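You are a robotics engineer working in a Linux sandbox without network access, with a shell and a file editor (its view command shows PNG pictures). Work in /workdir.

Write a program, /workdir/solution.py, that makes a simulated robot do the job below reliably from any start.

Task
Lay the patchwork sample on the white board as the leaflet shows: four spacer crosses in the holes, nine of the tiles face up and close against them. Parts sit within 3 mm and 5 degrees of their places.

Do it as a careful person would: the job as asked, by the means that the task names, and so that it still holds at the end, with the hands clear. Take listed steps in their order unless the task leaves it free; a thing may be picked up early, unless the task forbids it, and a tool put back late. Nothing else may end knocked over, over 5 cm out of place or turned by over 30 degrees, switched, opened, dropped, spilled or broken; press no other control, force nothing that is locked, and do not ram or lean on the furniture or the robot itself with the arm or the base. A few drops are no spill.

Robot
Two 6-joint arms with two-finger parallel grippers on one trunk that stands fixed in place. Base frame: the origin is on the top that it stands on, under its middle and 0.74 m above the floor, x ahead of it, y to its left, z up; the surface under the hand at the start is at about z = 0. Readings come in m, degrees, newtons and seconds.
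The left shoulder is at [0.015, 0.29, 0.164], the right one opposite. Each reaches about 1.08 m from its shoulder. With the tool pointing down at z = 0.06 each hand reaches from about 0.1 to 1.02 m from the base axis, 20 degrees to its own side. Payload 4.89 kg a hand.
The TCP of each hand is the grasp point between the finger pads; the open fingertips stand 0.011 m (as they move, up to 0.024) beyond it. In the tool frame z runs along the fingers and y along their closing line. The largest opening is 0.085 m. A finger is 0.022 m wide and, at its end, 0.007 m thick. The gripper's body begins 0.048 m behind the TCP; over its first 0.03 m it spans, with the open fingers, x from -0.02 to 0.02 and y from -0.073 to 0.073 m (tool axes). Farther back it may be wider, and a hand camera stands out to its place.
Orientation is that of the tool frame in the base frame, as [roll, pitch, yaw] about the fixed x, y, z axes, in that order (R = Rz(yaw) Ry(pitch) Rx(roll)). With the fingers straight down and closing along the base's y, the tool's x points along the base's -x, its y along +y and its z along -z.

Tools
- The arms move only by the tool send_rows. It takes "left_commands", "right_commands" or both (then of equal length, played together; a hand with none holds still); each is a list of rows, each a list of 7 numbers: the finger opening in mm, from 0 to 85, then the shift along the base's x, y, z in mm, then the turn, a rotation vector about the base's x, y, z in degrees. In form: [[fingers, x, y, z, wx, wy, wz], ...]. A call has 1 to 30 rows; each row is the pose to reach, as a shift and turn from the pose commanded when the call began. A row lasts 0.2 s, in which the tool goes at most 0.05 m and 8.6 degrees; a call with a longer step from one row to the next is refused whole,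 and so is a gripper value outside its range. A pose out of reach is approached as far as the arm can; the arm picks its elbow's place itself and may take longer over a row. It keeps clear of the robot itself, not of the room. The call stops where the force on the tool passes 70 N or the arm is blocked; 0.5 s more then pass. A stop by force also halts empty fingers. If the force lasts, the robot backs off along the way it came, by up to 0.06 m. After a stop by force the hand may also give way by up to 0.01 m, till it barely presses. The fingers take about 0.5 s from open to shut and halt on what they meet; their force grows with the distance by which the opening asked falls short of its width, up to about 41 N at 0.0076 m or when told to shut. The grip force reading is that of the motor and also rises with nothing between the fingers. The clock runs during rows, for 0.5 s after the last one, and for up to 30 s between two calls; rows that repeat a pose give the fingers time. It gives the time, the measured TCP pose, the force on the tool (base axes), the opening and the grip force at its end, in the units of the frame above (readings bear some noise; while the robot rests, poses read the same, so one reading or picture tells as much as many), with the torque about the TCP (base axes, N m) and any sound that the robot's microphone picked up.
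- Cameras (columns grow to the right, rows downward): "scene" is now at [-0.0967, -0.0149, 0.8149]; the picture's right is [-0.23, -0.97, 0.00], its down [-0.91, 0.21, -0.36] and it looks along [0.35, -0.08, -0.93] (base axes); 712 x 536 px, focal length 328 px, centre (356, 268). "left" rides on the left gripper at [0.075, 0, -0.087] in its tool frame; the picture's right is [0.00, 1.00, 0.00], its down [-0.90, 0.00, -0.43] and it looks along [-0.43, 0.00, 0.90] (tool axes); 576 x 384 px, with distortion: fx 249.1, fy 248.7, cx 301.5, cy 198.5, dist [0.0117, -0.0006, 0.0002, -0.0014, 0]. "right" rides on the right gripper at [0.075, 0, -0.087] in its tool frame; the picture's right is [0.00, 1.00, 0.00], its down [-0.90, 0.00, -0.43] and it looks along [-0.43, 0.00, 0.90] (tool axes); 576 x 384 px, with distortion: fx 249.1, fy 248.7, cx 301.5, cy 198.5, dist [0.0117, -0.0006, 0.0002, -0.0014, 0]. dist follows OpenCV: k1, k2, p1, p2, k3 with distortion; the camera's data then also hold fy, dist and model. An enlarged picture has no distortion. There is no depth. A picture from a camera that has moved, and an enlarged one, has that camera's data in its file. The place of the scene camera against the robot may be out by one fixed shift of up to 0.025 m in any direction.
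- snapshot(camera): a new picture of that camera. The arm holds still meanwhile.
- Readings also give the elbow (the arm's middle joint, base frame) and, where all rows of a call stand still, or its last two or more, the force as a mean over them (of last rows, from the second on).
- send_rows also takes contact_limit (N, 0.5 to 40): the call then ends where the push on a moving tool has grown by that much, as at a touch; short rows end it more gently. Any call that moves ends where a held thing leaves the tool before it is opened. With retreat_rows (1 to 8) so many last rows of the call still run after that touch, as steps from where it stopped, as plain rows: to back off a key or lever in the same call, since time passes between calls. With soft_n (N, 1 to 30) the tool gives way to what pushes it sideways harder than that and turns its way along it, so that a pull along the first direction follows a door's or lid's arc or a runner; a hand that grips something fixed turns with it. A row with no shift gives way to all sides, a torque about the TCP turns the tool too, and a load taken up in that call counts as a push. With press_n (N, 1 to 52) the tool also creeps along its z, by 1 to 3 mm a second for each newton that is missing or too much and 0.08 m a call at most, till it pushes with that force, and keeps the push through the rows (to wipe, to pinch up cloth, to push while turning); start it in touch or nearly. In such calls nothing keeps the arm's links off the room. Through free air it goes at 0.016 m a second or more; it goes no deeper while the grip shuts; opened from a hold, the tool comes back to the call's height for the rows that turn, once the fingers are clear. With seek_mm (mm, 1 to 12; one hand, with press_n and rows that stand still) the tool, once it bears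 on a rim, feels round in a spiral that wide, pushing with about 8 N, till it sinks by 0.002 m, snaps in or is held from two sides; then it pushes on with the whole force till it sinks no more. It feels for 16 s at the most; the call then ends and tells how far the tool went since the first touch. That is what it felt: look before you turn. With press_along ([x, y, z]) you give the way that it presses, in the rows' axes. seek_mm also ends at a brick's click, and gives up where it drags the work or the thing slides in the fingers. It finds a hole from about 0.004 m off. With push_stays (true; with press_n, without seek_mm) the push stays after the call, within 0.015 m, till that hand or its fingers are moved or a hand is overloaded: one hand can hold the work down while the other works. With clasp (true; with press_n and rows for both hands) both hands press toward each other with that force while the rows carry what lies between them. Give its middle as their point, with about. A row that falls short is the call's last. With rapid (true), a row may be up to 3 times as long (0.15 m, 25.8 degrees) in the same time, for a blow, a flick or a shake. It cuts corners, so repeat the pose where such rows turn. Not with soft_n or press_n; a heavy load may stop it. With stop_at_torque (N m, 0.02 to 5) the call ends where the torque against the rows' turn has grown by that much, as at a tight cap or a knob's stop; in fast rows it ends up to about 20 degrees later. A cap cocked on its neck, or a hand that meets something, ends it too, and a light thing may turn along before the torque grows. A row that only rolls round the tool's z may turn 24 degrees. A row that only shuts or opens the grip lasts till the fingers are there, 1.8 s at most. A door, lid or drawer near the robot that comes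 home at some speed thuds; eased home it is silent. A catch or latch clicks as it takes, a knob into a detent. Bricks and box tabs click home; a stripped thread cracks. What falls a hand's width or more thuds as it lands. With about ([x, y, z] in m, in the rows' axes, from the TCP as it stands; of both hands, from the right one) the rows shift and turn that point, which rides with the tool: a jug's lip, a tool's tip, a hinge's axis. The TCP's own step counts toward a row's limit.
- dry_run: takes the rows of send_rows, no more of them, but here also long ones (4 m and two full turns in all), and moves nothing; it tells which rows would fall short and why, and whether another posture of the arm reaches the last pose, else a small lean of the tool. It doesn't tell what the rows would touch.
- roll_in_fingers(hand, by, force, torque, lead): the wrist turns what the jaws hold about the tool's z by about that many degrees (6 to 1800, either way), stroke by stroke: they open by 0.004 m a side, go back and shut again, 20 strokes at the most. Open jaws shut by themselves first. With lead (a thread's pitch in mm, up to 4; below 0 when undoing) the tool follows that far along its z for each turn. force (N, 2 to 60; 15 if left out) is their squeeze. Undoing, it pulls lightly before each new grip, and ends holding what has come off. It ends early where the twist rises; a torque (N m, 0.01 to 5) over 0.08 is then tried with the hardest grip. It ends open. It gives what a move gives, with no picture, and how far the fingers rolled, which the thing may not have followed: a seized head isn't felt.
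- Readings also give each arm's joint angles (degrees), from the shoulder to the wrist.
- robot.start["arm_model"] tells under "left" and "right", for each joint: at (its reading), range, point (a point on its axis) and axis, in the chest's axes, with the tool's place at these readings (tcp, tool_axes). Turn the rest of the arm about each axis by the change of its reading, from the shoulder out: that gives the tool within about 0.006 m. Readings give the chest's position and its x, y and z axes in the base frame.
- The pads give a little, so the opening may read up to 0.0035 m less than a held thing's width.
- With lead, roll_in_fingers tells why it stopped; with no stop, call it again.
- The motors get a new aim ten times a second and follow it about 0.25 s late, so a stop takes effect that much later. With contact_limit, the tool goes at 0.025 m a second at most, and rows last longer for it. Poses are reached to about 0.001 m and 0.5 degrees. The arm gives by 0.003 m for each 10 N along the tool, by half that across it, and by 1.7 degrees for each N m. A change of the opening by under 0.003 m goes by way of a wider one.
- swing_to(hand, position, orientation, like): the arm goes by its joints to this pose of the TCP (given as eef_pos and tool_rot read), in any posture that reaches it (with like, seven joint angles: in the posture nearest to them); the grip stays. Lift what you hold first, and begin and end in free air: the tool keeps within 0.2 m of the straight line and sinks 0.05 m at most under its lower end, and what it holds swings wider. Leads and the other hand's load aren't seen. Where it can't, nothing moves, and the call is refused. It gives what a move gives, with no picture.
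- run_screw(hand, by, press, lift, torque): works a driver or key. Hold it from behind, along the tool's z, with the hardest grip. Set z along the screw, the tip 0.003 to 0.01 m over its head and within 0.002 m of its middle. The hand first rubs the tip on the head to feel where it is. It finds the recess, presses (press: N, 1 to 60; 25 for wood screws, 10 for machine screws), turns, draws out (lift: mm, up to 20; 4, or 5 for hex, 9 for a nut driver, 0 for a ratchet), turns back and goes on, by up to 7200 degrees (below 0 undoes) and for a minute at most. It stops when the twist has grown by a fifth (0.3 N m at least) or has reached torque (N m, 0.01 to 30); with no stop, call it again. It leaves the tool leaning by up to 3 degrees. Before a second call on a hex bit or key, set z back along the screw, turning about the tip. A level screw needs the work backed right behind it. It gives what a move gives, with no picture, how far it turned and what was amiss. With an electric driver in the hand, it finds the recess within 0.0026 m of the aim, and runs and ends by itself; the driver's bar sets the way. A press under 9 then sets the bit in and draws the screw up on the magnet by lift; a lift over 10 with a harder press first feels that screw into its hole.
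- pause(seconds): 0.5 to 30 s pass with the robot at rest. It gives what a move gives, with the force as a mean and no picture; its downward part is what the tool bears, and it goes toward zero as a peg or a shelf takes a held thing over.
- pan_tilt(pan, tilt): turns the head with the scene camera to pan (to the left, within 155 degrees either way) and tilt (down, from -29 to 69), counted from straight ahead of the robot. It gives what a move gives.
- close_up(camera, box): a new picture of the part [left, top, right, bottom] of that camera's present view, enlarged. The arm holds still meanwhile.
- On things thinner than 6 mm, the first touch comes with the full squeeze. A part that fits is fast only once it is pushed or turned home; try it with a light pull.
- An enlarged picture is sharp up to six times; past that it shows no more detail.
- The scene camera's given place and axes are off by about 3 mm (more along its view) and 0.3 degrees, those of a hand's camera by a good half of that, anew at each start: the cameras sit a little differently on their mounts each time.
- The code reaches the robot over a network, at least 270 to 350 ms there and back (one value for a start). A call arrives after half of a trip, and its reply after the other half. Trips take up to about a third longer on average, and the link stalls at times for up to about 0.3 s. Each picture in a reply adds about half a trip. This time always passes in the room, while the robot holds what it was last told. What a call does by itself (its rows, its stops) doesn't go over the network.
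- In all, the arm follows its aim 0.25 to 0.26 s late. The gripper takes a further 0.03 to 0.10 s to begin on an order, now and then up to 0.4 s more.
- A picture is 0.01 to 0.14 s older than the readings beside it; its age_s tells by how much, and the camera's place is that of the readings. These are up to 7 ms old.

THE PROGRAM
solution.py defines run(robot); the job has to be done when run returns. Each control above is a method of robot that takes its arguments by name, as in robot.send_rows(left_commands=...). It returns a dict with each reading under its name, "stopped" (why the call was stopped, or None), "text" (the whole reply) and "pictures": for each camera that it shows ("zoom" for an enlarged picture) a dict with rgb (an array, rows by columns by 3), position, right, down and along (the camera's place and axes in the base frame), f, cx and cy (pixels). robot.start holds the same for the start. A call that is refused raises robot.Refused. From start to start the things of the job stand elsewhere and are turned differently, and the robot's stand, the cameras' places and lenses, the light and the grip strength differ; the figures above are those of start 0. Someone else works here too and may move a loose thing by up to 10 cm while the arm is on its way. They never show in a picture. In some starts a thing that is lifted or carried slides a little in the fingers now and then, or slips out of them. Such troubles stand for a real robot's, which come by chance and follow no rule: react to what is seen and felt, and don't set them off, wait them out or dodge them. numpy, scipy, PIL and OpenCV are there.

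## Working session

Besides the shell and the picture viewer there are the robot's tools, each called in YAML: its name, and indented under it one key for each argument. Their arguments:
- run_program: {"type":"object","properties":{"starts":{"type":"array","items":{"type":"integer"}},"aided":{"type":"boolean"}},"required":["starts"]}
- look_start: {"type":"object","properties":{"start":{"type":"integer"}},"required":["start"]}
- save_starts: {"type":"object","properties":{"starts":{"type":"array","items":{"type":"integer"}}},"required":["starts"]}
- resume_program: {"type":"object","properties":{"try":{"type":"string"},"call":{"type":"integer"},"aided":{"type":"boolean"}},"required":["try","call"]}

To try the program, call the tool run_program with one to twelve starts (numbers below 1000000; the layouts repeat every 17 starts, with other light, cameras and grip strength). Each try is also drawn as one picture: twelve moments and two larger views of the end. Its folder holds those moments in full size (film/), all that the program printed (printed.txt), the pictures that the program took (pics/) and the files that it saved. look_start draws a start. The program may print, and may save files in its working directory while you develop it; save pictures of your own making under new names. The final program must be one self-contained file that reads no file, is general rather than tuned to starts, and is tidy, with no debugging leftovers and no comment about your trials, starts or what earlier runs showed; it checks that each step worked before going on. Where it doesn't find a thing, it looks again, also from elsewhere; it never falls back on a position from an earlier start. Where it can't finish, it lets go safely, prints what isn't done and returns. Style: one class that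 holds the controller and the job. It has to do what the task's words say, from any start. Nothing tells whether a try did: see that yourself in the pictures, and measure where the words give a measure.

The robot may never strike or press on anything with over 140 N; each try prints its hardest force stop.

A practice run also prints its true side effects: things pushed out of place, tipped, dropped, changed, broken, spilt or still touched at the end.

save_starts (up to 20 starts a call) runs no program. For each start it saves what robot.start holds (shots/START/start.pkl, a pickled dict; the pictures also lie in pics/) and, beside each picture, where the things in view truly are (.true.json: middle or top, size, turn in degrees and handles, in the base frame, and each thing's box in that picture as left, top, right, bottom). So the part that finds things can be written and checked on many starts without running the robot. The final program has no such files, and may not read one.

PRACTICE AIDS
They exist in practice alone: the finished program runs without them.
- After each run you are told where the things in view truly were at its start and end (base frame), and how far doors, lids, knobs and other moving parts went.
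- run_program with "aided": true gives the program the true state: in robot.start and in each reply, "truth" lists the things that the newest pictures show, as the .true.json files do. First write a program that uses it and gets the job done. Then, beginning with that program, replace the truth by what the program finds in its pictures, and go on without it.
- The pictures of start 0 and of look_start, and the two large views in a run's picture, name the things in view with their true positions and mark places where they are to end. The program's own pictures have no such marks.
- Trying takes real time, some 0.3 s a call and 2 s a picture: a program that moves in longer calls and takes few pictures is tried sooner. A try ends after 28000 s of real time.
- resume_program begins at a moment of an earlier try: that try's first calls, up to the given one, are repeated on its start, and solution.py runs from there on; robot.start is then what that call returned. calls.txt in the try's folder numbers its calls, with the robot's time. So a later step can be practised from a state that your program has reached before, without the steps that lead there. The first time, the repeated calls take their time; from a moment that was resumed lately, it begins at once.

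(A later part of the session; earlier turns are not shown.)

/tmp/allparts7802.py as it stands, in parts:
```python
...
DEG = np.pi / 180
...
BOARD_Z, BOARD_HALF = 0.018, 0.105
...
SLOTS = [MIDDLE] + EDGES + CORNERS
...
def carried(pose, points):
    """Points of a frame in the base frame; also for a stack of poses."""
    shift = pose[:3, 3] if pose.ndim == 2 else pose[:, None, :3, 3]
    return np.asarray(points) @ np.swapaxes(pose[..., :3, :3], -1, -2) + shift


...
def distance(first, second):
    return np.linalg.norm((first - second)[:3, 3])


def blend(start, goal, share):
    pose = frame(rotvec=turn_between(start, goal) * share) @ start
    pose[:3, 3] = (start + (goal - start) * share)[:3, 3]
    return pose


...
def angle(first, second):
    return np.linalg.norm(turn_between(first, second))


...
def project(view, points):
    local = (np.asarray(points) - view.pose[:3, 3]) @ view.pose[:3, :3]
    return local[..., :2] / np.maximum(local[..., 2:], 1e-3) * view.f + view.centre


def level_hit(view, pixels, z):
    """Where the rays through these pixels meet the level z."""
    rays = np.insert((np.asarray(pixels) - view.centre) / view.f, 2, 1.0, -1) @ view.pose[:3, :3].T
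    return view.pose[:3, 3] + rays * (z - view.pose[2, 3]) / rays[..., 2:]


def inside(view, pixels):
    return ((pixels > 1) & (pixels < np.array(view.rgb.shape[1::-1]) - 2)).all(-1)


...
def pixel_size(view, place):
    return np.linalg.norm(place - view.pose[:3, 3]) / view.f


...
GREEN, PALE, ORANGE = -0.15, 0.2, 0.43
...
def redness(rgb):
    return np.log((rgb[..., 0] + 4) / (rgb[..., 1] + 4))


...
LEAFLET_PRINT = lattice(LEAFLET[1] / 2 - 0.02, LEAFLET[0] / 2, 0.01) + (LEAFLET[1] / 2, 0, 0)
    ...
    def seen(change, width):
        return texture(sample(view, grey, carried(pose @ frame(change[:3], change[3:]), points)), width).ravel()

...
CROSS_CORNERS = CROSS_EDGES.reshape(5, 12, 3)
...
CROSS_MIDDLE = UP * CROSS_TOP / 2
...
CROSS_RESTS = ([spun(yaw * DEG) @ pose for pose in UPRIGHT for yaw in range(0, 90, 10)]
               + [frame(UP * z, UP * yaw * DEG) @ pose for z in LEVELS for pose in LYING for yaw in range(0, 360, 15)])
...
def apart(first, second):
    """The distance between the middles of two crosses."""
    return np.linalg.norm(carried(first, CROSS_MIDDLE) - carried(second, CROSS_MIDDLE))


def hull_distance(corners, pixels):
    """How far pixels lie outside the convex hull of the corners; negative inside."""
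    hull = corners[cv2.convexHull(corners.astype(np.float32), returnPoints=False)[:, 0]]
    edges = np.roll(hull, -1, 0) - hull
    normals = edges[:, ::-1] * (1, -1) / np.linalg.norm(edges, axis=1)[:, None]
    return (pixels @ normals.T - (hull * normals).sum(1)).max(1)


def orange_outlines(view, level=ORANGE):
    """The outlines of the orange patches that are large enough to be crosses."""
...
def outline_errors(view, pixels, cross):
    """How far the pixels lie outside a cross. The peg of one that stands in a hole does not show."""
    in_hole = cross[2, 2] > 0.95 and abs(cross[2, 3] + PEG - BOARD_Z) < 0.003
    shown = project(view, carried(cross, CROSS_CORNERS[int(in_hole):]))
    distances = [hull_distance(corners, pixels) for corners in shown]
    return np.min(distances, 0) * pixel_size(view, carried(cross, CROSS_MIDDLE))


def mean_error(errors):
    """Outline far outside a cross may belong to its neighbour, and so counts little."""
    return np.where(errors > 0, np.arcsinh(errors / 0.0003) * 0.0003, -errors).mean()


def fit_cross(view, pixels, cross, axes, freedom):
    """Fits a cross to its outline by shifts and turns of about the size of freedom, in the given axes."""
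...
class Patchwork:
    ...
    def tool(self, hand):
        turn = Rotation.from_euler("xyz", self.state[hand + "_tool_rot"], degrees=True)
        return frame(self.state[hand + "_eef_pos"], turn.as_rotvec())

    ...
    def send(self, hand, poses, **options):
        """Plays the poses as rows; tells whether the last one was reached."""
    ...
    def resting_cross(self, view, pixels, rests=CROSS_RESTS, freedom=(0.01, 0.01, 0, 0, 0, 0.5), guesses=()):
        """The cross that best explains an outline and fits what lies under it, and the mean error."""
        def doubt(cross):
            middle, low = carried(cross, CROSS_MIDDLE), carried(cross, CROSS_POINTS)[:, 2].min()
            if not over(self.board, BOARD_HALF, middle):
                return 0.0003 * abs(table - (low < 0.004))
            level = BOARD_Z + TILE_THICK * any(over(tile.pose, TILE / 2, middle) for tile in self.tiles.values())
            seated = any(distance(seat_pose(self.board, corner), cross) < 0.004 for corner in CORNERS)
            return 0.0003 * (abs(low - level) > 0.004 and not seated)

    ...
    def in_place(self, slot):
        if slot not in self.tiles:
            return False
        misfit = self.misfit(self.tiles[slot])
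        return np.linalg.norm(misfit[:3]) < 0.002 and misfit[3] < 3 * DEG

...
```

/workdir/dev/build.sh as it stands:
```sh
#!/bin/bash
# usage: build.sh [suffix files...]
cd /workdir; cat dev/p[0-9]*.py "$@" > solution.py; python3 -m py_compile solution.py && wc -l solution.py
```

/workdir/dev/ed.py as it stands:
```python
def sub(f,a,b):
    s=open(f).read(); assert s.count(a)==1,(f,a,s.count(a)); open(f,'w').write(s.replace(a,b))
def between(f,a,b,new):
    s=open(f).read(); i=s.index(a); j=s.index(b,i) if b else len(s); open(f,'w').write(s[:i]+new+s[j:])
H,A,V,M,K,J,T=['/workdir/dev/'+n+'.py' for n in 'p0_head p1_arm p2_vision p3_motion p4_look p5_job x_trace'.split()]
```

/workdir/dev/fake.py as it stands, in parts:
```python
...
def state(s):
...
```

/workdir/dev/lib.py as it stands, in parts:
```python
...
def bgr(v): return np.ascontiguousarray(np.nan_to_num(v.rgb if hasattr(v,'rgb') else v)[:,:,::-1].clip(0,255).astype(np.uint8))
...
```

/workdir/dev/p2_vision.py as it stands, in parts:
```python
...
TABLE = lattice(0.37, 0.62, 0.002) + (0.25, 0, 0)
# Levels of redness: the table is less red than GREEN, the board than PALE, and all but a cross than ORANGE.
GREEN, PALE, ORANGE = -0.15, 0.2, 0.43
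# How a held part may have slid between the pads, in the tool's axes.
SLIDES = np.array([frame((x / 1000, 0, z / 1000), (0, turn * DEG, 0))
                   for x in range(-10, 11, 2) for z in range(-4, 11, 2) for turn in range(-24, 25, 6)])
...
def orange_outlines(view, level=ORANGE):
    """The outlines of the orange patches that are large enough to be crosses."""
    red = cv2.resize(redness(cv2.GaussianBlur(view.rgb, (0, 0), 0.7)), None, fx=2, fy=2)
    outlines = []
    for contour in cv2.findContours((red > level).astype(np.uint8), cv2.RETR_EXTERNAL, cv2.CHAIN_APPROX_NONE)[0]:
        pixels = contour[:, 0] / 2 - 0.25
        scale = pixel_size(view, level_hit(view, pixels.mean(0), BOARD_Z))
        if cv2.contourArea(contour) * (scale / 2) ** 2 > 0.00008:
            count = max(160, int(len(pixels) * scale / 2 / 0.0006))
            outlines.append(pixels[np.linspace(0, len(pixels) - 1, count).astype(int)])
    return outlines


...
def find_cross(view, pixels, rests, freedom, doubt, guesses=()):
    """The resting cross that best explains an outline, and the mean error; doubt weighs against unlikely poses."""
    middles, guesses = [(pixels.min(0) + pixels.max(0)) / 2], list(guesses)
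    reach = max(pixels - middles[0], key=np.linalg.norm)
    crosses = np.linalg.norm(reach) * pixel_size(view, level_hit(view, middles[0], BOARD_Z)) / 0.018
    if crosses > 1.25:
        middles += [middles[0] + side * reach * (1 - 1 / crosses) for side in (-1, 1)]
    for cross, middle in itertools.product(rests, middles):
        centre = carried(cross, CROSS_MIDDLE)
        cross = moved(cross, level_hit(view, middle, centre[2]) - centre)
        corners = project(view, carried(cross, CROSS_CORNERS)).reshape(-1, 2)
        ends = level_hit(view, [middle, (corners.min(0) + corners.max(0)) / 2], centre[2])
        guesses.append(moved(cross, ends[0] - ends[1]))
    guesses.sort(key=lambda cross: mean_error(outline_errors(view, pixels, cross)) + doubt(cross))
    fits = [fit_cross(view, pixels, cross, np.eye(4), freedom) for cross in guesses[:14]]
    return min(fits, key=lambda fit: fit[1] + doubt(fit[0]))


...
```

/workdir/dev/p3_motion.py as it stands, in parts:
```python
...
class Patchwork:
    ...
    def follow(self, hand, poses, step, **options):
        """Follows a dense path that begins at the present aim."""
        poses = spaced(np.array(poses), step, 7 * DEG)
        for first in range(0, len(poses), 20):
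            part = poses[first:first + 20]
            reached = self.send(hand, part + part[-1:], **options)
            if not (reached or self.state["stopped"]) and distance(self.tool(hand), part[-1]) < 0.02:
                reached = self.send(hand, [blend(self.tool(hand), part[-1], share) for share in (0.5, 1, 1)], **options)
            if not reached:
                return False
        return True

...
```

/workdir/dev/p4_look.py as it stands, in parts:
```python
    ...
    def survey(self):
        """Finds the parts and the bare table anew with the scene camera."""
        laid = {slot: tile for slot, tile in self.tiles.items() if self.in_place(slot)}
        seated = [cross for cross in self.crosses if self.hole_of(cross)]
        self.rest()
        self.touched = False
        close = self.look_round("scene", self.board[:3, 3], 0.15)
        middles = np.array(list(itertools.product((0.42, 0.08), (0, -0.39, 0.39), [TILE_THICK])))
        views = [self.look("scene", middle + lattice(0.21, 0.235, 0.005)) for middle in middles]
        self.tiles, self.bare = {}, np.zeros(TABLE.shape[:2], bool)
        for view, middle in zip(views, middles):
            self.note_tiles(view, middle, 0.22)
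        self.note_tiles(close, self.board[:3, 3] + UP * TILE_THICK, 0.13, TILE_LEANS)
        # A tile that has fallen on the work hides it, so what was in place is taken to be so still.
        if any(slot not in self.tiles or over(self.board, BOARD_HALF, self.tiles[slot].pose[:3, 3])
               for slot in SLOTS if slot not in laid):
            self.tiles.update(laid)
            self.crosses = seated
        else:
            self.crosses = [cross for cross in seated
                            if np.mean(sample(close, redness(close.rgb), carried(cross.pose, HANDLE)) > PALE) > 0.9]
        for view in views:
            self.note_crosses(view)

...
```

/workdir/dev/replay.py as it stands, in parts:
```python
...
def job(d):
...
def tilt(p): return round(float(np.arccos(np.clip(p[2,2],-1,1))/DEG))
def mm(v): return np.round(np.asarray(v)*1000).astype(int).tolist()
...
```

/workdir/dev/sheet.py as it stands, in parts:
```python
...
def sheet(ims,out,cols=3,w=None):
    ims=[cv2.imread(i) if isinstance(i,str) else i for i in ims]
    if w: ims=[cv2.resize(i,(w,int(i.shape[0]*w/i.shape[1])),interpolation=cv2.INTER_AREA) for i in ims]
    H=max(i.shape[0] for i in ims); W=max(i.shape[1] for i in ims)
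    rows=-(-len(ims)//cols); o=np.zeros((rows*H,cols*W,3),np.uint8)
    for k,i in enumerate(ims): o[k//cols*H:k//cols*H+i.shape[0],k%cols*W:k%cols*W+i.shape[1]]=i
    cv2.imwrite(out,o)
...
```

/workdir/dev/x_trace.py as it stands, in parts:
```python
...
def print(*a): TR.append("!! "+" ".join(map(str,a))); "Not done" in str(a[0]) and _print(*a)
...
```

```bash
cd /workdir; grep -n -E "survey|!!" runs/019_start100/trace.txt | cut -c1-330 | tail -60
```

```text
2: 110.3 #60 survey tiles 9 crosses [([441.5, -208.3, 17.5], (0.0)), ([299.0, -459.2, 17.5], (0.0)), ([319.2, -374.2, 17.5], (0.0)), ([449.4, -321.1, 9.0], (78.7))] misfits [] cpu 12.2
10:!! INJECTED drop of cross at [-47.1, -101.4, 58.2]
11:!! Trouble with the far left cross: the right arm did not get through: dropped.
12: 184.2 #86 survey tiles 9 crosses [([441.4, -208.3, 17.5], (0.0)), ([228.5, -231.1, 9.0], (78.7)), ([298.9, -459.1, 17.5], (0.0)), ([319.2, -374.2, 17.5], (0.0))] misfits [] cpu 11.2
20:!! INJECTED drop of cross at [-28.0, 28.0, 46.5]
21:!! Trouble with the far left cross: the left arm did not get through: dropped.
22: 265.9 #114 survey tiles 9 crosses [([249.3, -130.7, 29.1], (75.3)), ([441.5, -208.3, 17.5], (0.0)), ([298.9, -459.1, 17.5], (0.0)), ([319.2, -374.2, 17.5], (0.0))] misfits [] cpu 13.7
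40:!! INJECTED drop of cross at [-2.9, -106.6, 46.0]
41:!! Trouble with the far left cross: the right arm did not get through: dropped.
42: 419.1 #172 survey tiles 9 crosses [([241.9, -72.1, 26.5], (0.0)), ([441.4, -208.3, 17.5], (0.0)), ([222.6, -261.0, 11.1], (75.3)), ([298.9, -459.2, 17.5], (0.0))] misfits [] cpu 12.2
68:!! INJECTED drop of cross at [-86.1, 81.8, 58.4]
69:!! Trouble with the far left cross: the left arm did not get through: dropped.
70: 690.5 #265 survey tiles 9 crosses [([241.9, -72.1, 26.5], (0.0)), ([298.0, -128.1, 26.5], (0.0)), ([242.6, -127.6, 26.5], (0.0)), ([205.7, 126.4, 9.0], (78.7))] misfits [] cpu 10.8
84:!! INJECTED drop of middle tile at [0.0, 0.0, 56.0]
85:!! Trouble with the middle tile: the left arm did not get through: dropped.
86: 807.4 #315 survey tiles 9 crosses [([241.9, -72.1, 26.5], (0.0)), ([298.0, -128.1, 26.5], (0.0)), ([242.6, -127.6, 26.5], (0.0)), ([298.6, -71.2, 26.5], (0.0)), ([185.0, -137.1, 35.5], (0.0))] misfits [((0, 0), [0.1, 0.7, 0.0], (0.5))] cpu 8.5
90:!! INJECTED drop of far tile at [51.9, -15.1, 56.0]
91:!! Trouble with the far tile: the left arm did not get through: dropped.
92: 866.9 #341 survey tiles 9 crosses [([241.9, -72.1, 26.5], (0.0)), ([298.0, -128.1, 26.5], (0.0)), ([298.6, -71.2, 26.5], (0.0)), ([184.9, -137.0, 35.5], (0.0))] misfits [((0, 0), [0.1, 0.7, 0.0], (0.5))] cpu 14.0
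98:!! Trouble with the near right cross: row 1 steps farther than a row can; nothing moved.
99: 914.0 #357 survey tiles 9 crosses [([241.9, -72.1, 26.5], (0.0)), ([298.0, -128.1, 26.5], (0.0)), ([298.6, -71.2, 26.5], (0.0)), ([184.5, -137.2, 35.5], (0.0))] misfits [((0, 0), [0.1, 0.7, 0.0], (0.5))] cpu 16.6
124:!! Trouble with the near right cross: the cross is not where it was.
126:1163.5 #454 survey tiles 9 crosses [([241.9, -72.1, 26.5], (0.0)), ([298.0, -128.1, 26.5], (0.0)), ([298.6, -71.2, 26.5], (0.0)), ([229.0, -121.4, 35.5], (0.0))] misfits [((0, 0), [0.8, 0.3, 0.0], (1.2))] cpu 15.7
133:!! INJECTED drop of cross at [-36.7, -19.0, 46.3]
134:!! Trouble with the near right cross: the left arm did not get through: dropped.
135:1258.8 #487 survey tiles 9 crosses [([241.9, -72.1, 26.5], (0.0)), ([298.0, -128.1, 26.5], (0.0)), ([298.6, -71.2, 26.5], (0.0)), ([196.1, -225.7, 9.0], (78.7))] misfits [((0, 0), [0.8, 0.3, 0.0], (1.2))] cpu 18.1
144:!! Trouble with the near right cross: the left hand was stopped on its way down: stopped in row 13 (left hand): the force on the tool changed by as much as was asked; the commanded pose now lies on the row's line, as far along as the tool got.
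145:1350.0 #508 survey tiles 9 crosses [([241.9, -72.1, 26.5], (0.0)), ([298.0, -128.1, 26.5], (0.0)), ([298.6, -71.2, 26.5], (0.0)), ([196.0, -225.7, 9.0], (78.7))] misfits [((0, 0), [0.8, 0.2, 0.0], (1.2))] cpu 13.7
152:!! INJECTED drop of cross at [-89.3, 2.4, 58.6]
153:!! Trouble with the near right cross: the left arm did not get through: dropped.
154:1454.5 #538 survey tiles 9 crosses [([241.9, -72.1, 26.5], (0.0)), ([298.0, -128.1, 26.5], (0.0)), ([298.6, -71.2, 26.5], (0.0)), ([221.3, -89.8, 27.0], (78.7))] misfits [((0, 0), [0.8, 0.3, 0.0], (1.2))] cpu 15.1
166:!! INJECTED drop of cross at [-42.3, -31.0, 46.9]
167:!! Trouble with the near right cross: the left arm did not get through: dropped.
168:1603.0 #594 survey tiles 9 crosses [([241.9, -72.1, 26.5], (0.0)), ([298.0, -128.1, 26.5], (0.0)), ([298.6, -71.2, 26.5], (0.0)), ([259.0, -174.8, 29.1], (75.3))] misfits [((0, 0), [0.8, 0.3, 0.0], (1.2))] cpu 17.7
180:!! INJECTED drop of cross at [-39.7, -33.2, 46.4]
181:!! Trouble with the near right cross: the left arm did not get through: dropped.
182:1745.0 #646 survey tiles 9 crosses [([241.9, -72.1, 26.5], (0.0)), ([298.0, -128.1, 26.5], (0.0)), ([298.6, -71.2, 26.5], (0.0)), ([264.7, -149.4, 27.0], (78.7))] misfits [((0, 0), [0.8, 0.3, 0.0], (1.2))] cpu 16.8
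187:!! INJECTED drop of cross at [-70.3, -65.2, 58.6]
188:!! Trouble with the near right cross: the right arm did not get through: dropped.
189:!! Not done: the near right cross, the far tile, the left tile, the right tile, the near tile, the far left tile, the far right tile, the near left tile, the near right tile
```

```bash
cd /workdir; cat dev/v.py dev/last.py
```

```text
import sys
sys.path.insert(0,'/workdir/dev')
from lib import *
L=load(sys.argv[1]+'/log.pkl'); ids=[int(a) for a in sys.argv[3:]]
ims=[]
for i in ids:
    im=bgr(L['views'][i]); cv2.putText(im,str(i),(10,30),0,1,(255,0,0),2); ims.append(im)
sheet(ims,sys.argv[2],min(4,len(ims)),400)
"""Numbers and callers of the last views of a run."""
import pickle,sys
V=pickle.load(open(sys.argv[1]+'/log.pkl','rb'))['views']
a=int(sys.argv[2]); b=int(sys.argv[3])
print(len(V),' '.join(f"{i}:{v['camera'][0]}{v['t']:.0f}{'/'+[n for n in v['by'] if n in('survey','search','see','see_held')][-1] if set(v['by'])&{'survey','search','see','see_held'} else ''}" for i,v in enumerate(V) if a<=v['t']<=b))
```

```bash
cd /workdir; python3 dev/last.py runs/019_start100 780 1170; sed -n 76,126p runs/019_start100/trace.txt | cut -c1-260
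```

```text
158 69:l781/see 70:s807/survey 71:s807/survey 72:s807/survey 73:s807/survey 74:s807/survey 75:s807/survey 76:s807/survey 77:l832/see 78:s867/survey 79:s867/survey 80:s867/survey 81:s867/survey 82:s867/survey 83:s867/survey 84:s867/survey 85:r895/see 86:s914/survey 87:s914/survey 88:s914/survey 89:s914/survey 90:s914/survey 91:s914/survey 92:s914/survey 93:r943/see 94:r963/see 95:r1011/see 96:l1029/see 97:l1058/see_held 98:l1104/see_held 99:l1109/see_held 100:l1152/see 101:s1164/survey 102:s1164/survey 103:s1164/survey 104:s1164/survey 105:s1164/survey 106:s1164/survey 107:s1164/survey
 743.1 #279 settle [0.4, 0.3, 0.8] [0.1, 0.2, -0.3]
 760.3 #290 creep F6 n7  went 7.3 at [314.3, -55.1, 49.1] force [-0.38, -0.25, 0.85] 
 761.7 #291 creep F6 n3  went 0.5 at [314.6, -55.2, 48.6] force [-0.53, 0.66, 5.3] 
 761.7 #291 lower True off [-0.4, -0.8, -0.1] [-0.0, 0.3, -0.3]
 767.9 #295 see v68 cross [298.6, -71.2, 9.0] tilt 0.0 change [0.7, 0.6, 0.0] [0.0, 0.0, -0.8]
 767.9 #295 plan middle tile at [272.7, 174.3, 10.0] left park 55 lean 0.0 w 52 open 64 free 9.0 cost 0.8 goal [0.0, 0.0, 10.0] cpu 1.5
 780.8 #299 see v69 middle tile [273.6, 174.7, 10.0] tilt 0.0 change [1.0, 0.4, 0.0] [0.0, 0.0, 0.0]
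 788.3 #302 settle [-0.2, 0.4, 0.1] [-0.0, 0.1, -0.2]
!! INJECTED drop of middle tile at [0.0, 0.0, 56.0]
!! Trouble with the middle tile: the left arm did not get through: dropped.
 807.4 #315 survey tiles 9 crosses [([241.9, -72.1, 26.5], (0.0)), ([298.0, -128.1, 26.5], (0.0)), ([242.6, -127.6, 26.5], (0.0)), ([298.6, -71.2, 26.5], (0.0)), ([185.0, -137.1, 35.5], (0.0))] misfits [((0, 0), [0.1, 0.7, 0.0], (0.5))] cpu 8.5
 807.4 #315 plan far tile at [275.0, -281.7, 10.0] left park 55 lean 0.0 w 52 open 64 free 9.0 cost 2.2 goal [56.3, 0.0, 10.0] cpu 2.0
 831.5 #320 see v77 far tile [274.3, -281.3, 10.0] tilt 0.0 change [-0.6, 0.5, 0.0] [0.0, 0.0, -0.0]
 848.3 #328 settle [-0.3, -0.2, 0.3] [0.1, 0.2, 0.1]
!! INJECTED drop of far tile at [51.9, -15.1, 56.0]
!! Trouble with the far tile: the left arm did not get through: dropped.
 866.9 #341 survey tiles 9 crosses [([241.9, -72.1, 26.5], (0.0)), ([298.0, -128.1, 26.5], (0.0)), ([298.6, -71.2, 26.5], (0.0)), ([184.9, -137.0, 35.5], (0.0))] misfits [((0, 0), [0.1, 0.7, 0.0], (0.5))] cpu 14.0
 866.9 #341 plan cross at [184.9, -137.0, 18.0] right park 55 lean 0.0 w 12 open 32 free 48.4 cost 1.4 goal [-28.0, -28.0, -9.0] cpu 1.9
 866.9 #341 plan cross at [184.9, -137.0, 18.0] right park 55 lean 0.0 w 12 open 32 free 48.4 cost 1.4 goal [-28.0, -28.0, -9.0] cpu 1.8
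 895.3 #345 see v85 cross [205.0, -137.1, 33.6] tilt 75.3 change [20.0, -0.1, 15.6] [43.2, -96.6, -23.7]
 895.3 #345 plan cross at [205.0, -137.1, 33.6] right park 55 lean 54.0 w 12 open 32 free 4.5 cost 10.2 goal [-28.0, -28.0, -9.0] cpu 2.2
 907.4 #347 send NOT REACHED right {} None off [4.3, 0.7, 7.7] [20.8, 10.3, -18.3] force [-0.5, -0.2, -0.1]
!! Trouble with the near right cross: row 1 steps farther than a row can; nothing moved.
 914.0 #357 survey tiles 9 crosses [([241.9, -72.1, 26.5], (0.0)), ([298.0, -128.1, 26.5], (0.0)), ([298.6, -71.2, 26.5], (0.0)), ([184.5, -137.2, 35.5], (0.0))] misfits [((0, 0), [0.1, 0.7, 0.0], (0.5))] cpu 16.6
 914.0 #357 plan cross at [184.5, -137.2, 18.0] right park 55 lean 0.0 w 12 open 32 free 36.5 cost 1.4 goal [-28.0, -28.0, -9.0] cpu 1.9
 914.0 #357 plan cross at [184.5, -137.2, 18.0] right park 55 lean 0.0 w 12 open 32 free 36.5 cost 1.4 goal [-28.0, -28.0, -9.0] cpu 2.3
 943.4 #360 see v93 cross [205.1, -136.8, 33.6] tilt 75.3 change [20.5, 0.4, 15.6] [41.9, -97.0, -22.0]
 943.4 #360 plan cross at [205.1, -136.8, 33.6] right park 55 lean 0.0 w 24 open 44 free 4.5 cost 10.2 goal [-74.3, -55.2, 15.6] cpu 6.9
 963.1 #364 see v94 cross [205.0, -137.0, 33.6] tilt 75.3 change [-0.0, -0.2, 0.0] [0.0, -0.0, -0.3]
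 982.8 #372 settle [0.1, -0.4, -0.1] [0.3, 0.1, 0.2]
 991.2 #375 held v94 [0.0, 0.0, 0.0] [0.0, 0.0, 0.0] gap 0.0238 F [0.12, 0.03, 0.06]
 995.0 #377 settle [0.4, -1.2, -0.4] [0.0, -0.1, -0.0]
1005.2 #385 lower True off [0.1, 0.3, 0.1] [0.0, -0.1, -0.0]
1010.8 #389 see v95 cross [195.9, -155.2, 33.6] tilt 75.3 change [0.2, -0.0, -0.0] [0.0, 0.0, 0.4]
1010.8 #389 plan cross at [195.9, -155.2, 33.6] left park 55 lean 54.0 w 12 open 32 free 4.5 cost 2.2 goal [-28.0, -28.0, -9.0] cpu 2.4
1029.1 #394 see v96 cross [195.6, -155.0, 33.6] tilt 75.3 change [-0.3, 0.2, 0.0] [0.0, -0.0, 0.0]
1043.7 #400 settle [0.3, -0.1, -0.2] [0.2, 0.0, 0.1]
1057.6 #406 held v97 [0.1, 0.0, -0.1] [0.1, -0.0, -0.9] gap 0.014 F [-0.14, -0.48, -0.02]
1063.8 #409 settle [0.4, 0.2, 0.4] [0.1, -0.0, 0.1]
1082.5 #420 creep F6 n10  went 0.2 at [242.0, -148.2, 60.3] force [-0.16, 0.27, 5.69] 
1099.6 #421 creep F8 n4 {'seek_mm': 4} went 0.7 at [238.2, -147.6, 59.6] force [-0.74, 0.07, 7.93] 
1099.6 #421 lower False off [-4.5, 0.3, 9.2] [0.0, -0.2, 2.0]
1104.2 #425 held v98 [-5.0, -0.4, 4.1] [-0.7, -13.6, -1.6] gap 0.014 F [0.02, -0.35, 0.31]
1108.8 #428 held v99 [-0.0, 0.0, -0.1] [-0.0, 0.0, 0.1] gap 0.014 F [-0.11, -0.25, 0.1]
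1115.0 #431 settle [-0.5, -0.5, 0.6] [-0.2, 0.1, -0.0]
1128.2 #439 creep F6 n10  went -0.1 at [242.0, -144.1, 65.1] force [-0.81, -0.23, 5.65] 
1145.2 #440 creep F8 n4 {'seek_mm': 4} went 7.5 at [236.3, -144.7, 57.6] force [-1.13, -0.23, 7.42] 
1145.2 #440 lower True off [-6.4, -0.6, 3.6] [-0.0, -0.2, 3.7]
!! Trouble with the near right cross: the cross is not where it was.
1160.3 #445 send NOT REACHED left {} None off [-1.5, 2.8, -4.0] [0.2, -0.1, -0.3] force [0.0, 0.4, 0.1]
1163.5 #454 survey tiles 9 crosses [([241.9, -72.1, 26.5], (0.0)), ([298.0, -128.1, 26.5], (0.0)), ([298.6, -71.2, 26.5], (0.0)), ([229.0, -121.4, 35.5], (0.0))] misfits [((0, 0), [0.8, 0.3, 0.0], (1.2))] cpu 15.7
```

```bash
cd /workdir; python3 dev/v.py runs/019_start100 view/a.png 70 78 85 96 97 98 100 101
```

```text
(no output)
```

View /workdir/view/a.png

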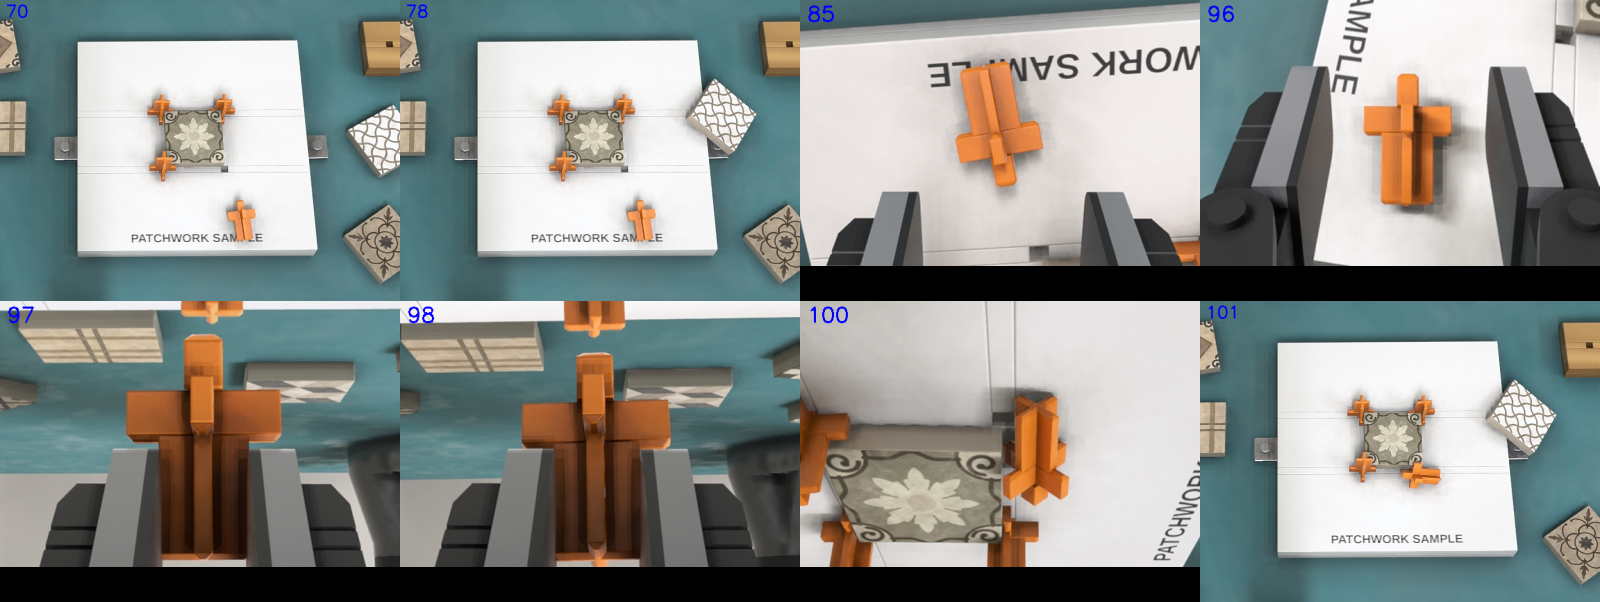

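```bash
cd /workdir; cat dev/lib.py; cat > /tmp/t.py <<'E'
import sys; sys.path.insert(0,'/workdir/dev')
from lib import *
from replay import *
p,V,tr=job('runs/019_start100')
ims=[]
for i in (70,71,74,101,102,105):
    v=V[i]; c=project(v,np.array([.205,-.137,.025]) if i<100 else np.array([.229,-.121,.03]))
    if not inside(v,c): continue
    im=bgr(v); k=6
    x0,y0=(c-50).astype(int).clip(0); crop=cv2.resize(im[y0:y0+100,x0:x0+100],None,fx=k,fy=k)
    for lev,col in ((ORANGE,(0,0,255)),(0.33,(0,255,0)),(PALE,(255,0,0))):
        for px in orange_outlines(v,lev):
            for q in ((px-(x0,y0)+.5)*k).astype(int): cv2.circle(crop,tuple(map(int,q)),1,col,-1)
    ims.append(crop); print(i,v.rgb.shape,pixel_size(v,np.array([.205,-.137,.025])))
sheet(ims,'view/a.png',3,500)
E
dev/build.sh >/dev/null; OMP_NUM_THREADS=1 python3 /tmp/t.py
```

```text
import glob,pickle,json,time,sys
open('/tmp/allparts%d.py'%__import__('os').getpid()+'','w').write(''.join(open(_f).read() for _f in sorted(glob.glob('/workdir/dev/p[0-9]*.py')))); exec(compile(open('/tmp/allparts%d.py'%__import__('os').getpid()+'').read(),'/tmp/allparts%d.py'%__import__('os').getpid()+'','exec'))
sys.path.insert(0,'/workdir/dev'); from sheet import sheet
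np.set_printoptions(precision=4,suppress=True,linewidth=170)
def mkview(p,fix=np.eye(4)):
    T=frame(p['position'],Rotation.from_matrix(np.array([p['right'],p['down'],p['along']]).T).as_rotvec())
    return SimpleNamespace(rgb=p['rgb'].astype(np.float32),pose=fix@T,f=p['f'],centre=np.array([p['cx'],p['cy']])-.5)
def bgr(v): return np.ascontiguousarray(np.nan_to_num(v.rgb if hasattr(v,'rgb') else v)[:,:,::-1].clip(0,255).astype(np.uint8))
def draw_outline(im,v,outline,pose,col=(0,0,255)):
    for x,y,a,b,_ in outline:
        P=project(v,carried(pose,[(x+a,y+b,0),(x+a,y-b,0),(x-a,y-b,0),(x-a,y+b,0)]))
        cv2.polylines(im,[np.round(P*16).astype(np.int32)],True,col,1,cv2.LINE_AA,4)
def truth(s):
    o={}
    for l in open('/workdir/view/all.txt'): pass
    return o
def load(f):
    L=pickle.load(open(f,'rb'))
    L['views']=[SimpleNamespace(**{**v,'rgb':v['rgb'].astype(np.float32)}) for v in L['views']]
    L['job']=SimpleNamespace(**L['job']); return L
def truth(s):
    import re
    t=open('/workdir/view/all.txt').read().split('--- ')[1+s%17]; o=[]
    for l in t.splitlines()[1:]:
        m=re.match(r'\s*(.*?) (\[.*?\]) (\[.*?\]) (\S+) (\S+)',l)
        if m: o.append((m[1],np.array(eval(m[2])),float(m[4]),float(m[5])))
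    return o
NAME={(1,1):'chequered',(1,0):'trellis',(1,-1):'petal',(0,1):'wheel',(0,0):'daisy',(0,-1):'diamond',(-1,1):'square',(-1,0):'star',(-1,-1):'lattice'}
70 (536, 712, 3) 0.0005031097894037079
71 (536, 712, 3) 0.0006565217952011431
74 (536, 712, 3) 0.0008293655614350302
101 (536, 712, 3) 0.0005031097894037079
102 (536, 712, 3) 0.0006565217952011431
105 (536, 712, 3) 0.0008293655614350302
```

View /workdir/view/a.png

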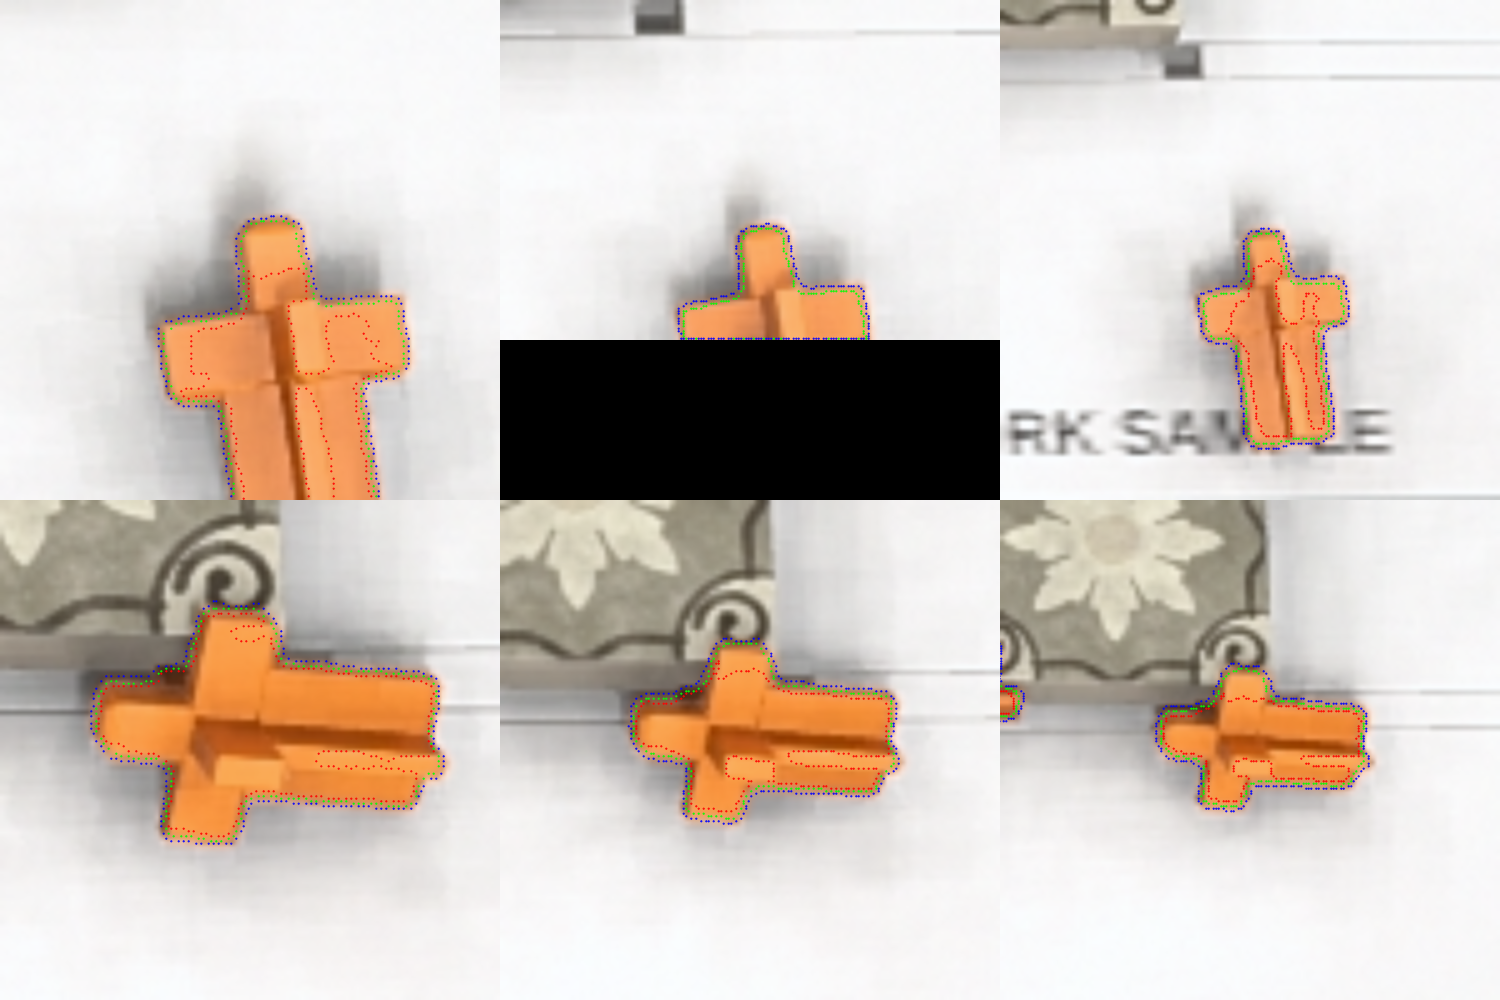

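```bash
cd /workdir; cat > /tmp/t.py <<'E'
import sys; sys.path.insert(0,'/workdir/dev')
from lib import *
from replay import job,tilt,mm
def new_outlines(view, level=ORANGE):
    rgb = cv2.GaussianBlur(view.rgb, (0, 0), 0.7)
    clipped = rgb[..., 0] > 0.95 * rgb[..., 0].max()
    red = cv2.resize(redness(rgb) - np.where(clipped, min(level, 0.3), level), None, fx=2, fy=2)
    outlines = []
    for contour in cv2.findContours((red > 0).astype(np.uint8), cv2.RETR_EXTERNAL, cv2.CHAIN_APPROX_NONE)[0]:
        pixels = contour[:, 0] / 2 - 0.25
        scale = pixel_size(view, level_hit(view, pixels.mean(0), BOARD_Z))
        if cv2.contourArea(contour) * (scale / 2) ** 2 > 0.00008:
            count = max(160, int(len(pixels) * scale / 2 / 0.0006))
            outlines.append(pixels[np.linspace(0, len(pixels) - 1, count).astype(int)])
    return outlines
for d in sys.argv[1:]:
    p,V,tr=job(d); seen=[]; n=0
    for i,v in enumerate(V):
        if 'survey' in v.by and 'look_round' not in v.by:
            leaflet = project(v, carried(p.signs[0][0], LEAFLET_PRINT).reshape(-1, 3))
            old=orange_outlines(v)
            for px in new_outlines(v):
                if not(inside(v,px).all() and hull_distance(leaflet,px).mean()>0): continue
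                n+=1
                o=min(old,key=lambda q:np.linalg.norm(q.mean(0)-px.mean(0)),default=None)
                a=cv2.contourArea(px.astype(np.float32))
                if o is not None and np.linalg.norm(o.mean(0)-px.mean(0))>30: o=None
                b=0 if o is None else cv2.contourArea(o.astype(np.float32))
                at=level_hit(v,px.mean(0),.02)
                if a>1.12*b and not any(np.linalg.norm(at-s)<.002 for s in seen):
                    seen.append(at)
                    f=lambda q:(lambda c,e:f"{mm(carried(c,CROSS_MIDDLE))} t{tilt(c)} e{e*1000:.2f}")(*p.resting_cross(v,q))
                    print(d[5:],i,f"area {b/a:.2f} old",None if o is None else f(o),"new",f(px),flush=True)
    print(d,n,flush=True); del V,p
E
(OMP_NUM_THREADS=1 timeout 560 python3 /tmp/t.py runs/019_start100 runs/019_start8[5-8] runs/019_start90  > /tmp/o1.txt 2>&1; cat /tmp/o1.txt | cut -c1-160)
```

```text
019_start100 74 area 0.62 old [185, -137, 35] t0 e0.91 new [189, -139, 35] t0 e0.81
019_start100 102 area 0.85 old [229, -121, 36] t0 e0.92 new [233, -123, 27] t101 e0.32
runs/019_start100 85
runs/019_start85 68
019_start86 29 area 0.44 old [239, -100, 35] t0 e0.89 new [240, -102, 35] t0 e0.87
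runs/019_start86 63
runs/019_start87 120
runs/019_start88 77
runs/019_start90 96
```

```bash
cd /workdir; cat > /tmp/t2.py <<'E'
import sys; sys.path.insert(0,'/workdir/dev')
sys.argv=sys.argv[:1]
exec(open('/tmp/t.py').read())
ims=[]
for d,i,at in (('runs/019_start100',74,(.19,-.139,.03)),('runs/019_start86',29,(.24,-.1,.03))):
    p,V,tr=job(d); v=V[i]; c=project(v,np.array(at))
    px=min(new_outlines(v),key=lambda q:np.linalg.norm(q.mean(0)-c))
    cross,e=p.resting_cross(v,px)
    lyingonly=[r for r in CROSS_RESTS if abs(r[2,2])<.5]
    c2,e2=p.resting_cross(v,px,lyingonly)
    print(mm(carried(cross,CROSS_MIDDLE)),tilt(cross),e,mm(carried(c2,CROSS_MIDDLE)),tilt(c2),e2)
    im=bgr(v); k=8
    x0,y0=(c-40).astype(int).clip(0); crop=cv2.resize(im[y0:y0+80,x0:x0+80],None,fx=k,fy=k)
    for q in ((px-(x0,y0)+.5)*k).astype(int): cv2.circle(crop,tuple(map(int,q)),2,(0,255,0),-1)
    for cr,col in ((cross,(0,0,255)),(c2,(255,0,0))):
        for corners in project(v,carried(cr,CROSS_CORNERS)):
            h=cv2.convexHull(((corners-(x0,y0)+.5)*k).astype(np.int32)); cv2.polylines(crop,[h],True,col,1)
    ims.append(crop); del V,p
sheet(ims,'view/a.png',2,640)
E
OMP_NUM_THREADS=1 python3 /tmp/t2.py
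```

```text
[189, -139, 35] 0 0.0008123114387426166 [189, -139, 29] 105 0.0004595476953131023
[240, -102, 35] 0 0.0008734631488392516 [243, -103, 29] 105 0.0004172097379794863
```

View /workdir/view/a.png

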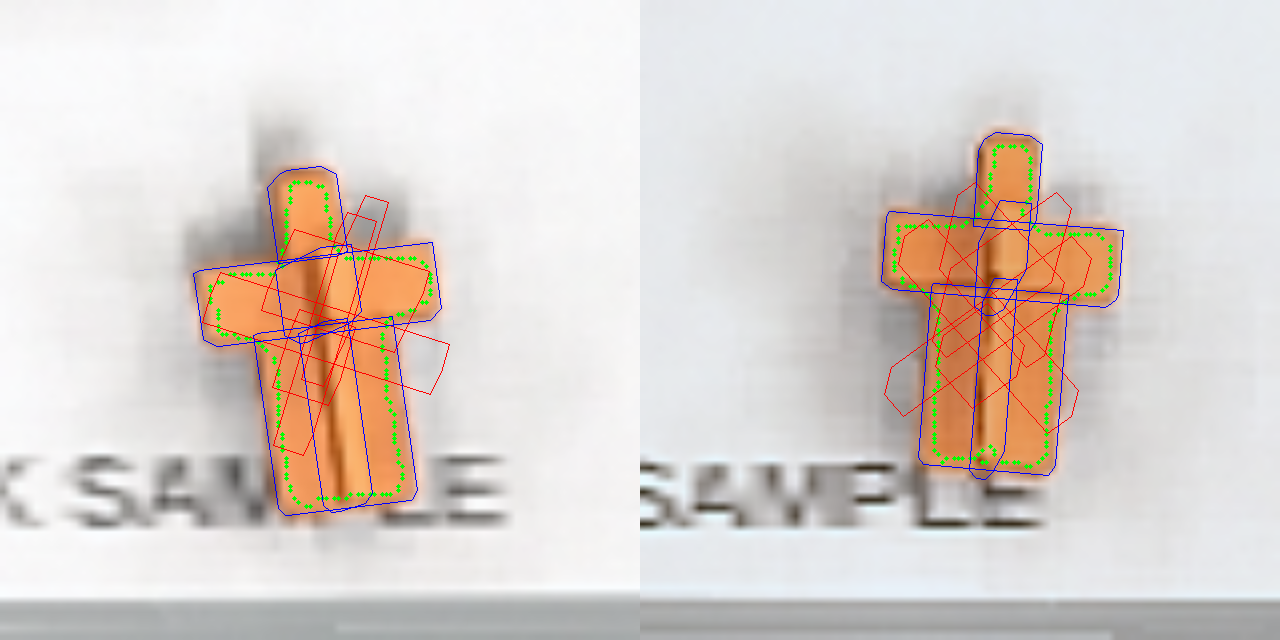

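```bash
cd /workdir/dev; mkdir -p bak019; cp p[0-9]*.py bak019/; cat > /tmp/e.py <<'E'
from ed import *
sub(V,'''# Levels of redness: the table is less red than GREEN, the board than PALE, and all but a cross than ORANGE.
GREEN, PALE, ORANGE = -0.15, 0.2, 0.43
''','''# Levels of redness: the table is less red than GREEN, the board than PALE, and all but a cross than ORANGE.
# An overexposed cross is still redder than GLARE.
GREEN, PALE, GLARE, ORANGE = -0.15, 0.2, 0.3, 0.43
''')
sub(V,'''    red = cv2.resize(redness(cv2.GaussianBlur(view.rgb, (0, 0), 0.7)), None, fx=2, fy=2)
    outlines = []
    for contour in cv2.findContours((red > level).astype(np.uint8), cv2.RETR_EXTERNAL, cv2.CHAIN_APPROX_NONE)[0]:
''','''    rgb = cv2.GaussianBlur(view.rgb, (0, 0), 0.7)
    levels = np.where(rgb[..., 0] > 0.95 * rgb[..., 0].max(), min(level, GLARE), level)
    orange = cv2.resize(redness(rgb) - levels, None, fx=2, fy=2) > 0
    outlines = []
    for contour in cv2.findContours(orange.astype(np.uint8), cv2.RETR_EXTERNAL, cv2.CHAIN_APPROX_NONE)[0]:
''')
sub(V,'''    middles, guesses = [(pixels.min(0) + pixels.max(0)) / 2], list(guesses)
''','''    def rough_error(cross):
        errors = outline_errors(view, pixels, cross)
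        shrinkage = np.clip(-np.median(errors), 0, 0.001)
        return mean_error(errors + shrinkage) + 0.2 * shrinkage + doubt(cross)

    middles, guesses = [(pixels.min(0) + pixels.max(0)) / 2], list(guesses)
''')
sub(V,'''    guesses.sort(key=lambda cross: mean_error(outline_errors(view, pixels, cross)) + doubt(cross))
    fits = [fit_cross(view, pixels, cross, np.eye(4), freedom) for cross in guesses[:14]]
''','''    fits = [fit_cross(view, pixels, cross, np.eye(4), freedom) for cross in sorted(guesses, key=rough_error)[:14]]
''')
sub(M,'''            if not (reached or self.state["stopped"]) and distance(self.tool(hand), part[-1]) < 0.02:
                reached = self.send(hand, [blend(self.tool(hand), part[-1], share) for share in (0.5, 1, 1)], **options)
''','''            tool, end = self.tool(hand), part[-1]
            if not (reached or self.state["stopped"]) and distance(tool, end) < 0.02 and angle(tool, end) < 15 * DEG:
                reached = self.send(hand, [blend(tool, end, share) for share in (0.5, 1, 1)], **options)
''')
sub(K,'''               for slot in SLOTS if slot not in laid):
''','''               for slot in SLOTS if slot not in laid and not self.in_place(slot)):
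''')
E
PYTHONPATH=. python3 /tmp/e.py; cd ..; OMP_NUM_THREADS=1 python3 /tmp/t2.py
cat > /tmp/t3.py <<'E'
"""old vs new cross perception on all survey and see views"""
import sys; sys.path.insert(0,'/workdir/dev')
from lib import *
import replay
OLD={}; exec(''.join(open(f).read() for f in sorted(glob.glob('/workdir/dev/bak019/p[0-9]*.py'))),OLD)
tilt,mm=replay.tilt,replay.mm
for d in sys.argv[1:]:
    p,V,tr=replay.job(d); q=OLD['Patchwork'](p.robot); vars(q).update(vars(p)); n=0; seen=[]
    for i,v in enumerate(V):
        if 'survey' in v.by and 'look_round' not in v.by:
            leaflet = project(v, carried(p.signs[0][0], LEAFLET_PRINT).reshape(-1, 3))
            old=OLD['orange_outlines'](v)
            for px in orange_outlines(v):
                if not(inside(v,px).all() and hull_distance(leaflet,px).mean()>0): continue
                at=np.r_[level_hit(v,px.mean(0),.02),v.f/1e4]
                if any(np.linalg.norm(at-s)<.002 for s in seen): continue
                seen.append(at); n+=1
                o=min(old,key=lambda q:np.linalg.norm(q.mean(0)-px.mean(0)),default=None)
                if o is not None and np.linalg.norm(o.mean(0)-px.mean(0))>30: o=None
                a=None if o is None else q.resting_cross(v,o); b=p.resting_cross(v,px)
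                f=lambda r:r and f"{mm(carried(r[0],CROSS_MIDDLE))} t{tilt(r[0])} e{r[1]*1000:.2f}"
                if a is None or apart(a[0],b[0])>.002 or abs(tilt(a[0])-tilt(b[0]))>10: print(d[5:],i,"old",f(a),"new",f(b),flush=True)
    print(d,n,flush=True); del V,p,q
E
(OMP_NUM_THREADS=1 timeout 570 python3 /tmp/t3.py runs/019_start100 runs/019_start8[5-8] runs/019_start9*  > /tmp/o1.txt 2>&1 & OMP_NUM_THREADS=1 timeout 570 python3 /tmp/t3.py runs/017_start* > /tmp/o2.txt 2>&1; wait; cat /tmp/o1.txt /tmp/o2.txt | cut -c1-160)
```

```text
[189, -139, 29] 105 0.0004595555173703654 [189, -139, 29] 105 0.0004595476953131023
[243, -103, 29] 105 0.00041721192175643996 [243, -103, 29] 105 0.0004172097379794863
019_start100 74 old [185, -137, 35] t0 e0.91 new [189, -139, 29] t105 e0.46
019_start100 102 old [229, -121, 36] t0 e0.92 new [233, -123, 27] t101 e0.32
019_start100 105 old [228, -122, 35] t0 e0.83 new [233, -123, 27] t101 e0.43
runs/019_start100 30
runs/019_start85 22
019_start86 29 old [239, -100, 35] t0 e0.89 new [243, -103, 29] t105 e0.42
runs/019_start86 18
runs/019_start87 24
runs/019_start88 17
019_start90 123 old [297, -21, 35] t0 e0.76 new [300, -21, 35] t180 e0.82
runs/019_start90 23
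019_start93 45 old [225, -270, 17] t0 e0.83 new [229, -275, 9] t101 e0.45
019_start93 61 old [251, -135, 35] t180 e0.85 new [255, -138, 27] t101 e0.27
019_start93 64 old [249, -137, 35] t0 e0.81 new [255, -138, 27] t101 e0.47
runs/019_start93 18
runs/019_start94 14
019_start96 121 old [300, -80, 35] t180 e0.81 new [297, -78, 35] t0 e0.75
runs/019_start96 17
019_start97 188 old [351, 29, 26] t0 e0.72 new [346, 29, 35] t0 e0.75
runs/019_start97 21
runs/019_start99 28
runs/017_start51 9
runs/017_start52 9
runs/017_start54 11
runs/017_start55 10
runs/017_start57 9
runs/017_start58 9
runs/017_start59 8
runs/017_start60 12
runs/017_start61 8
runs/017_start63 11
runs/017_start66 11
runs/017_start67 8
```

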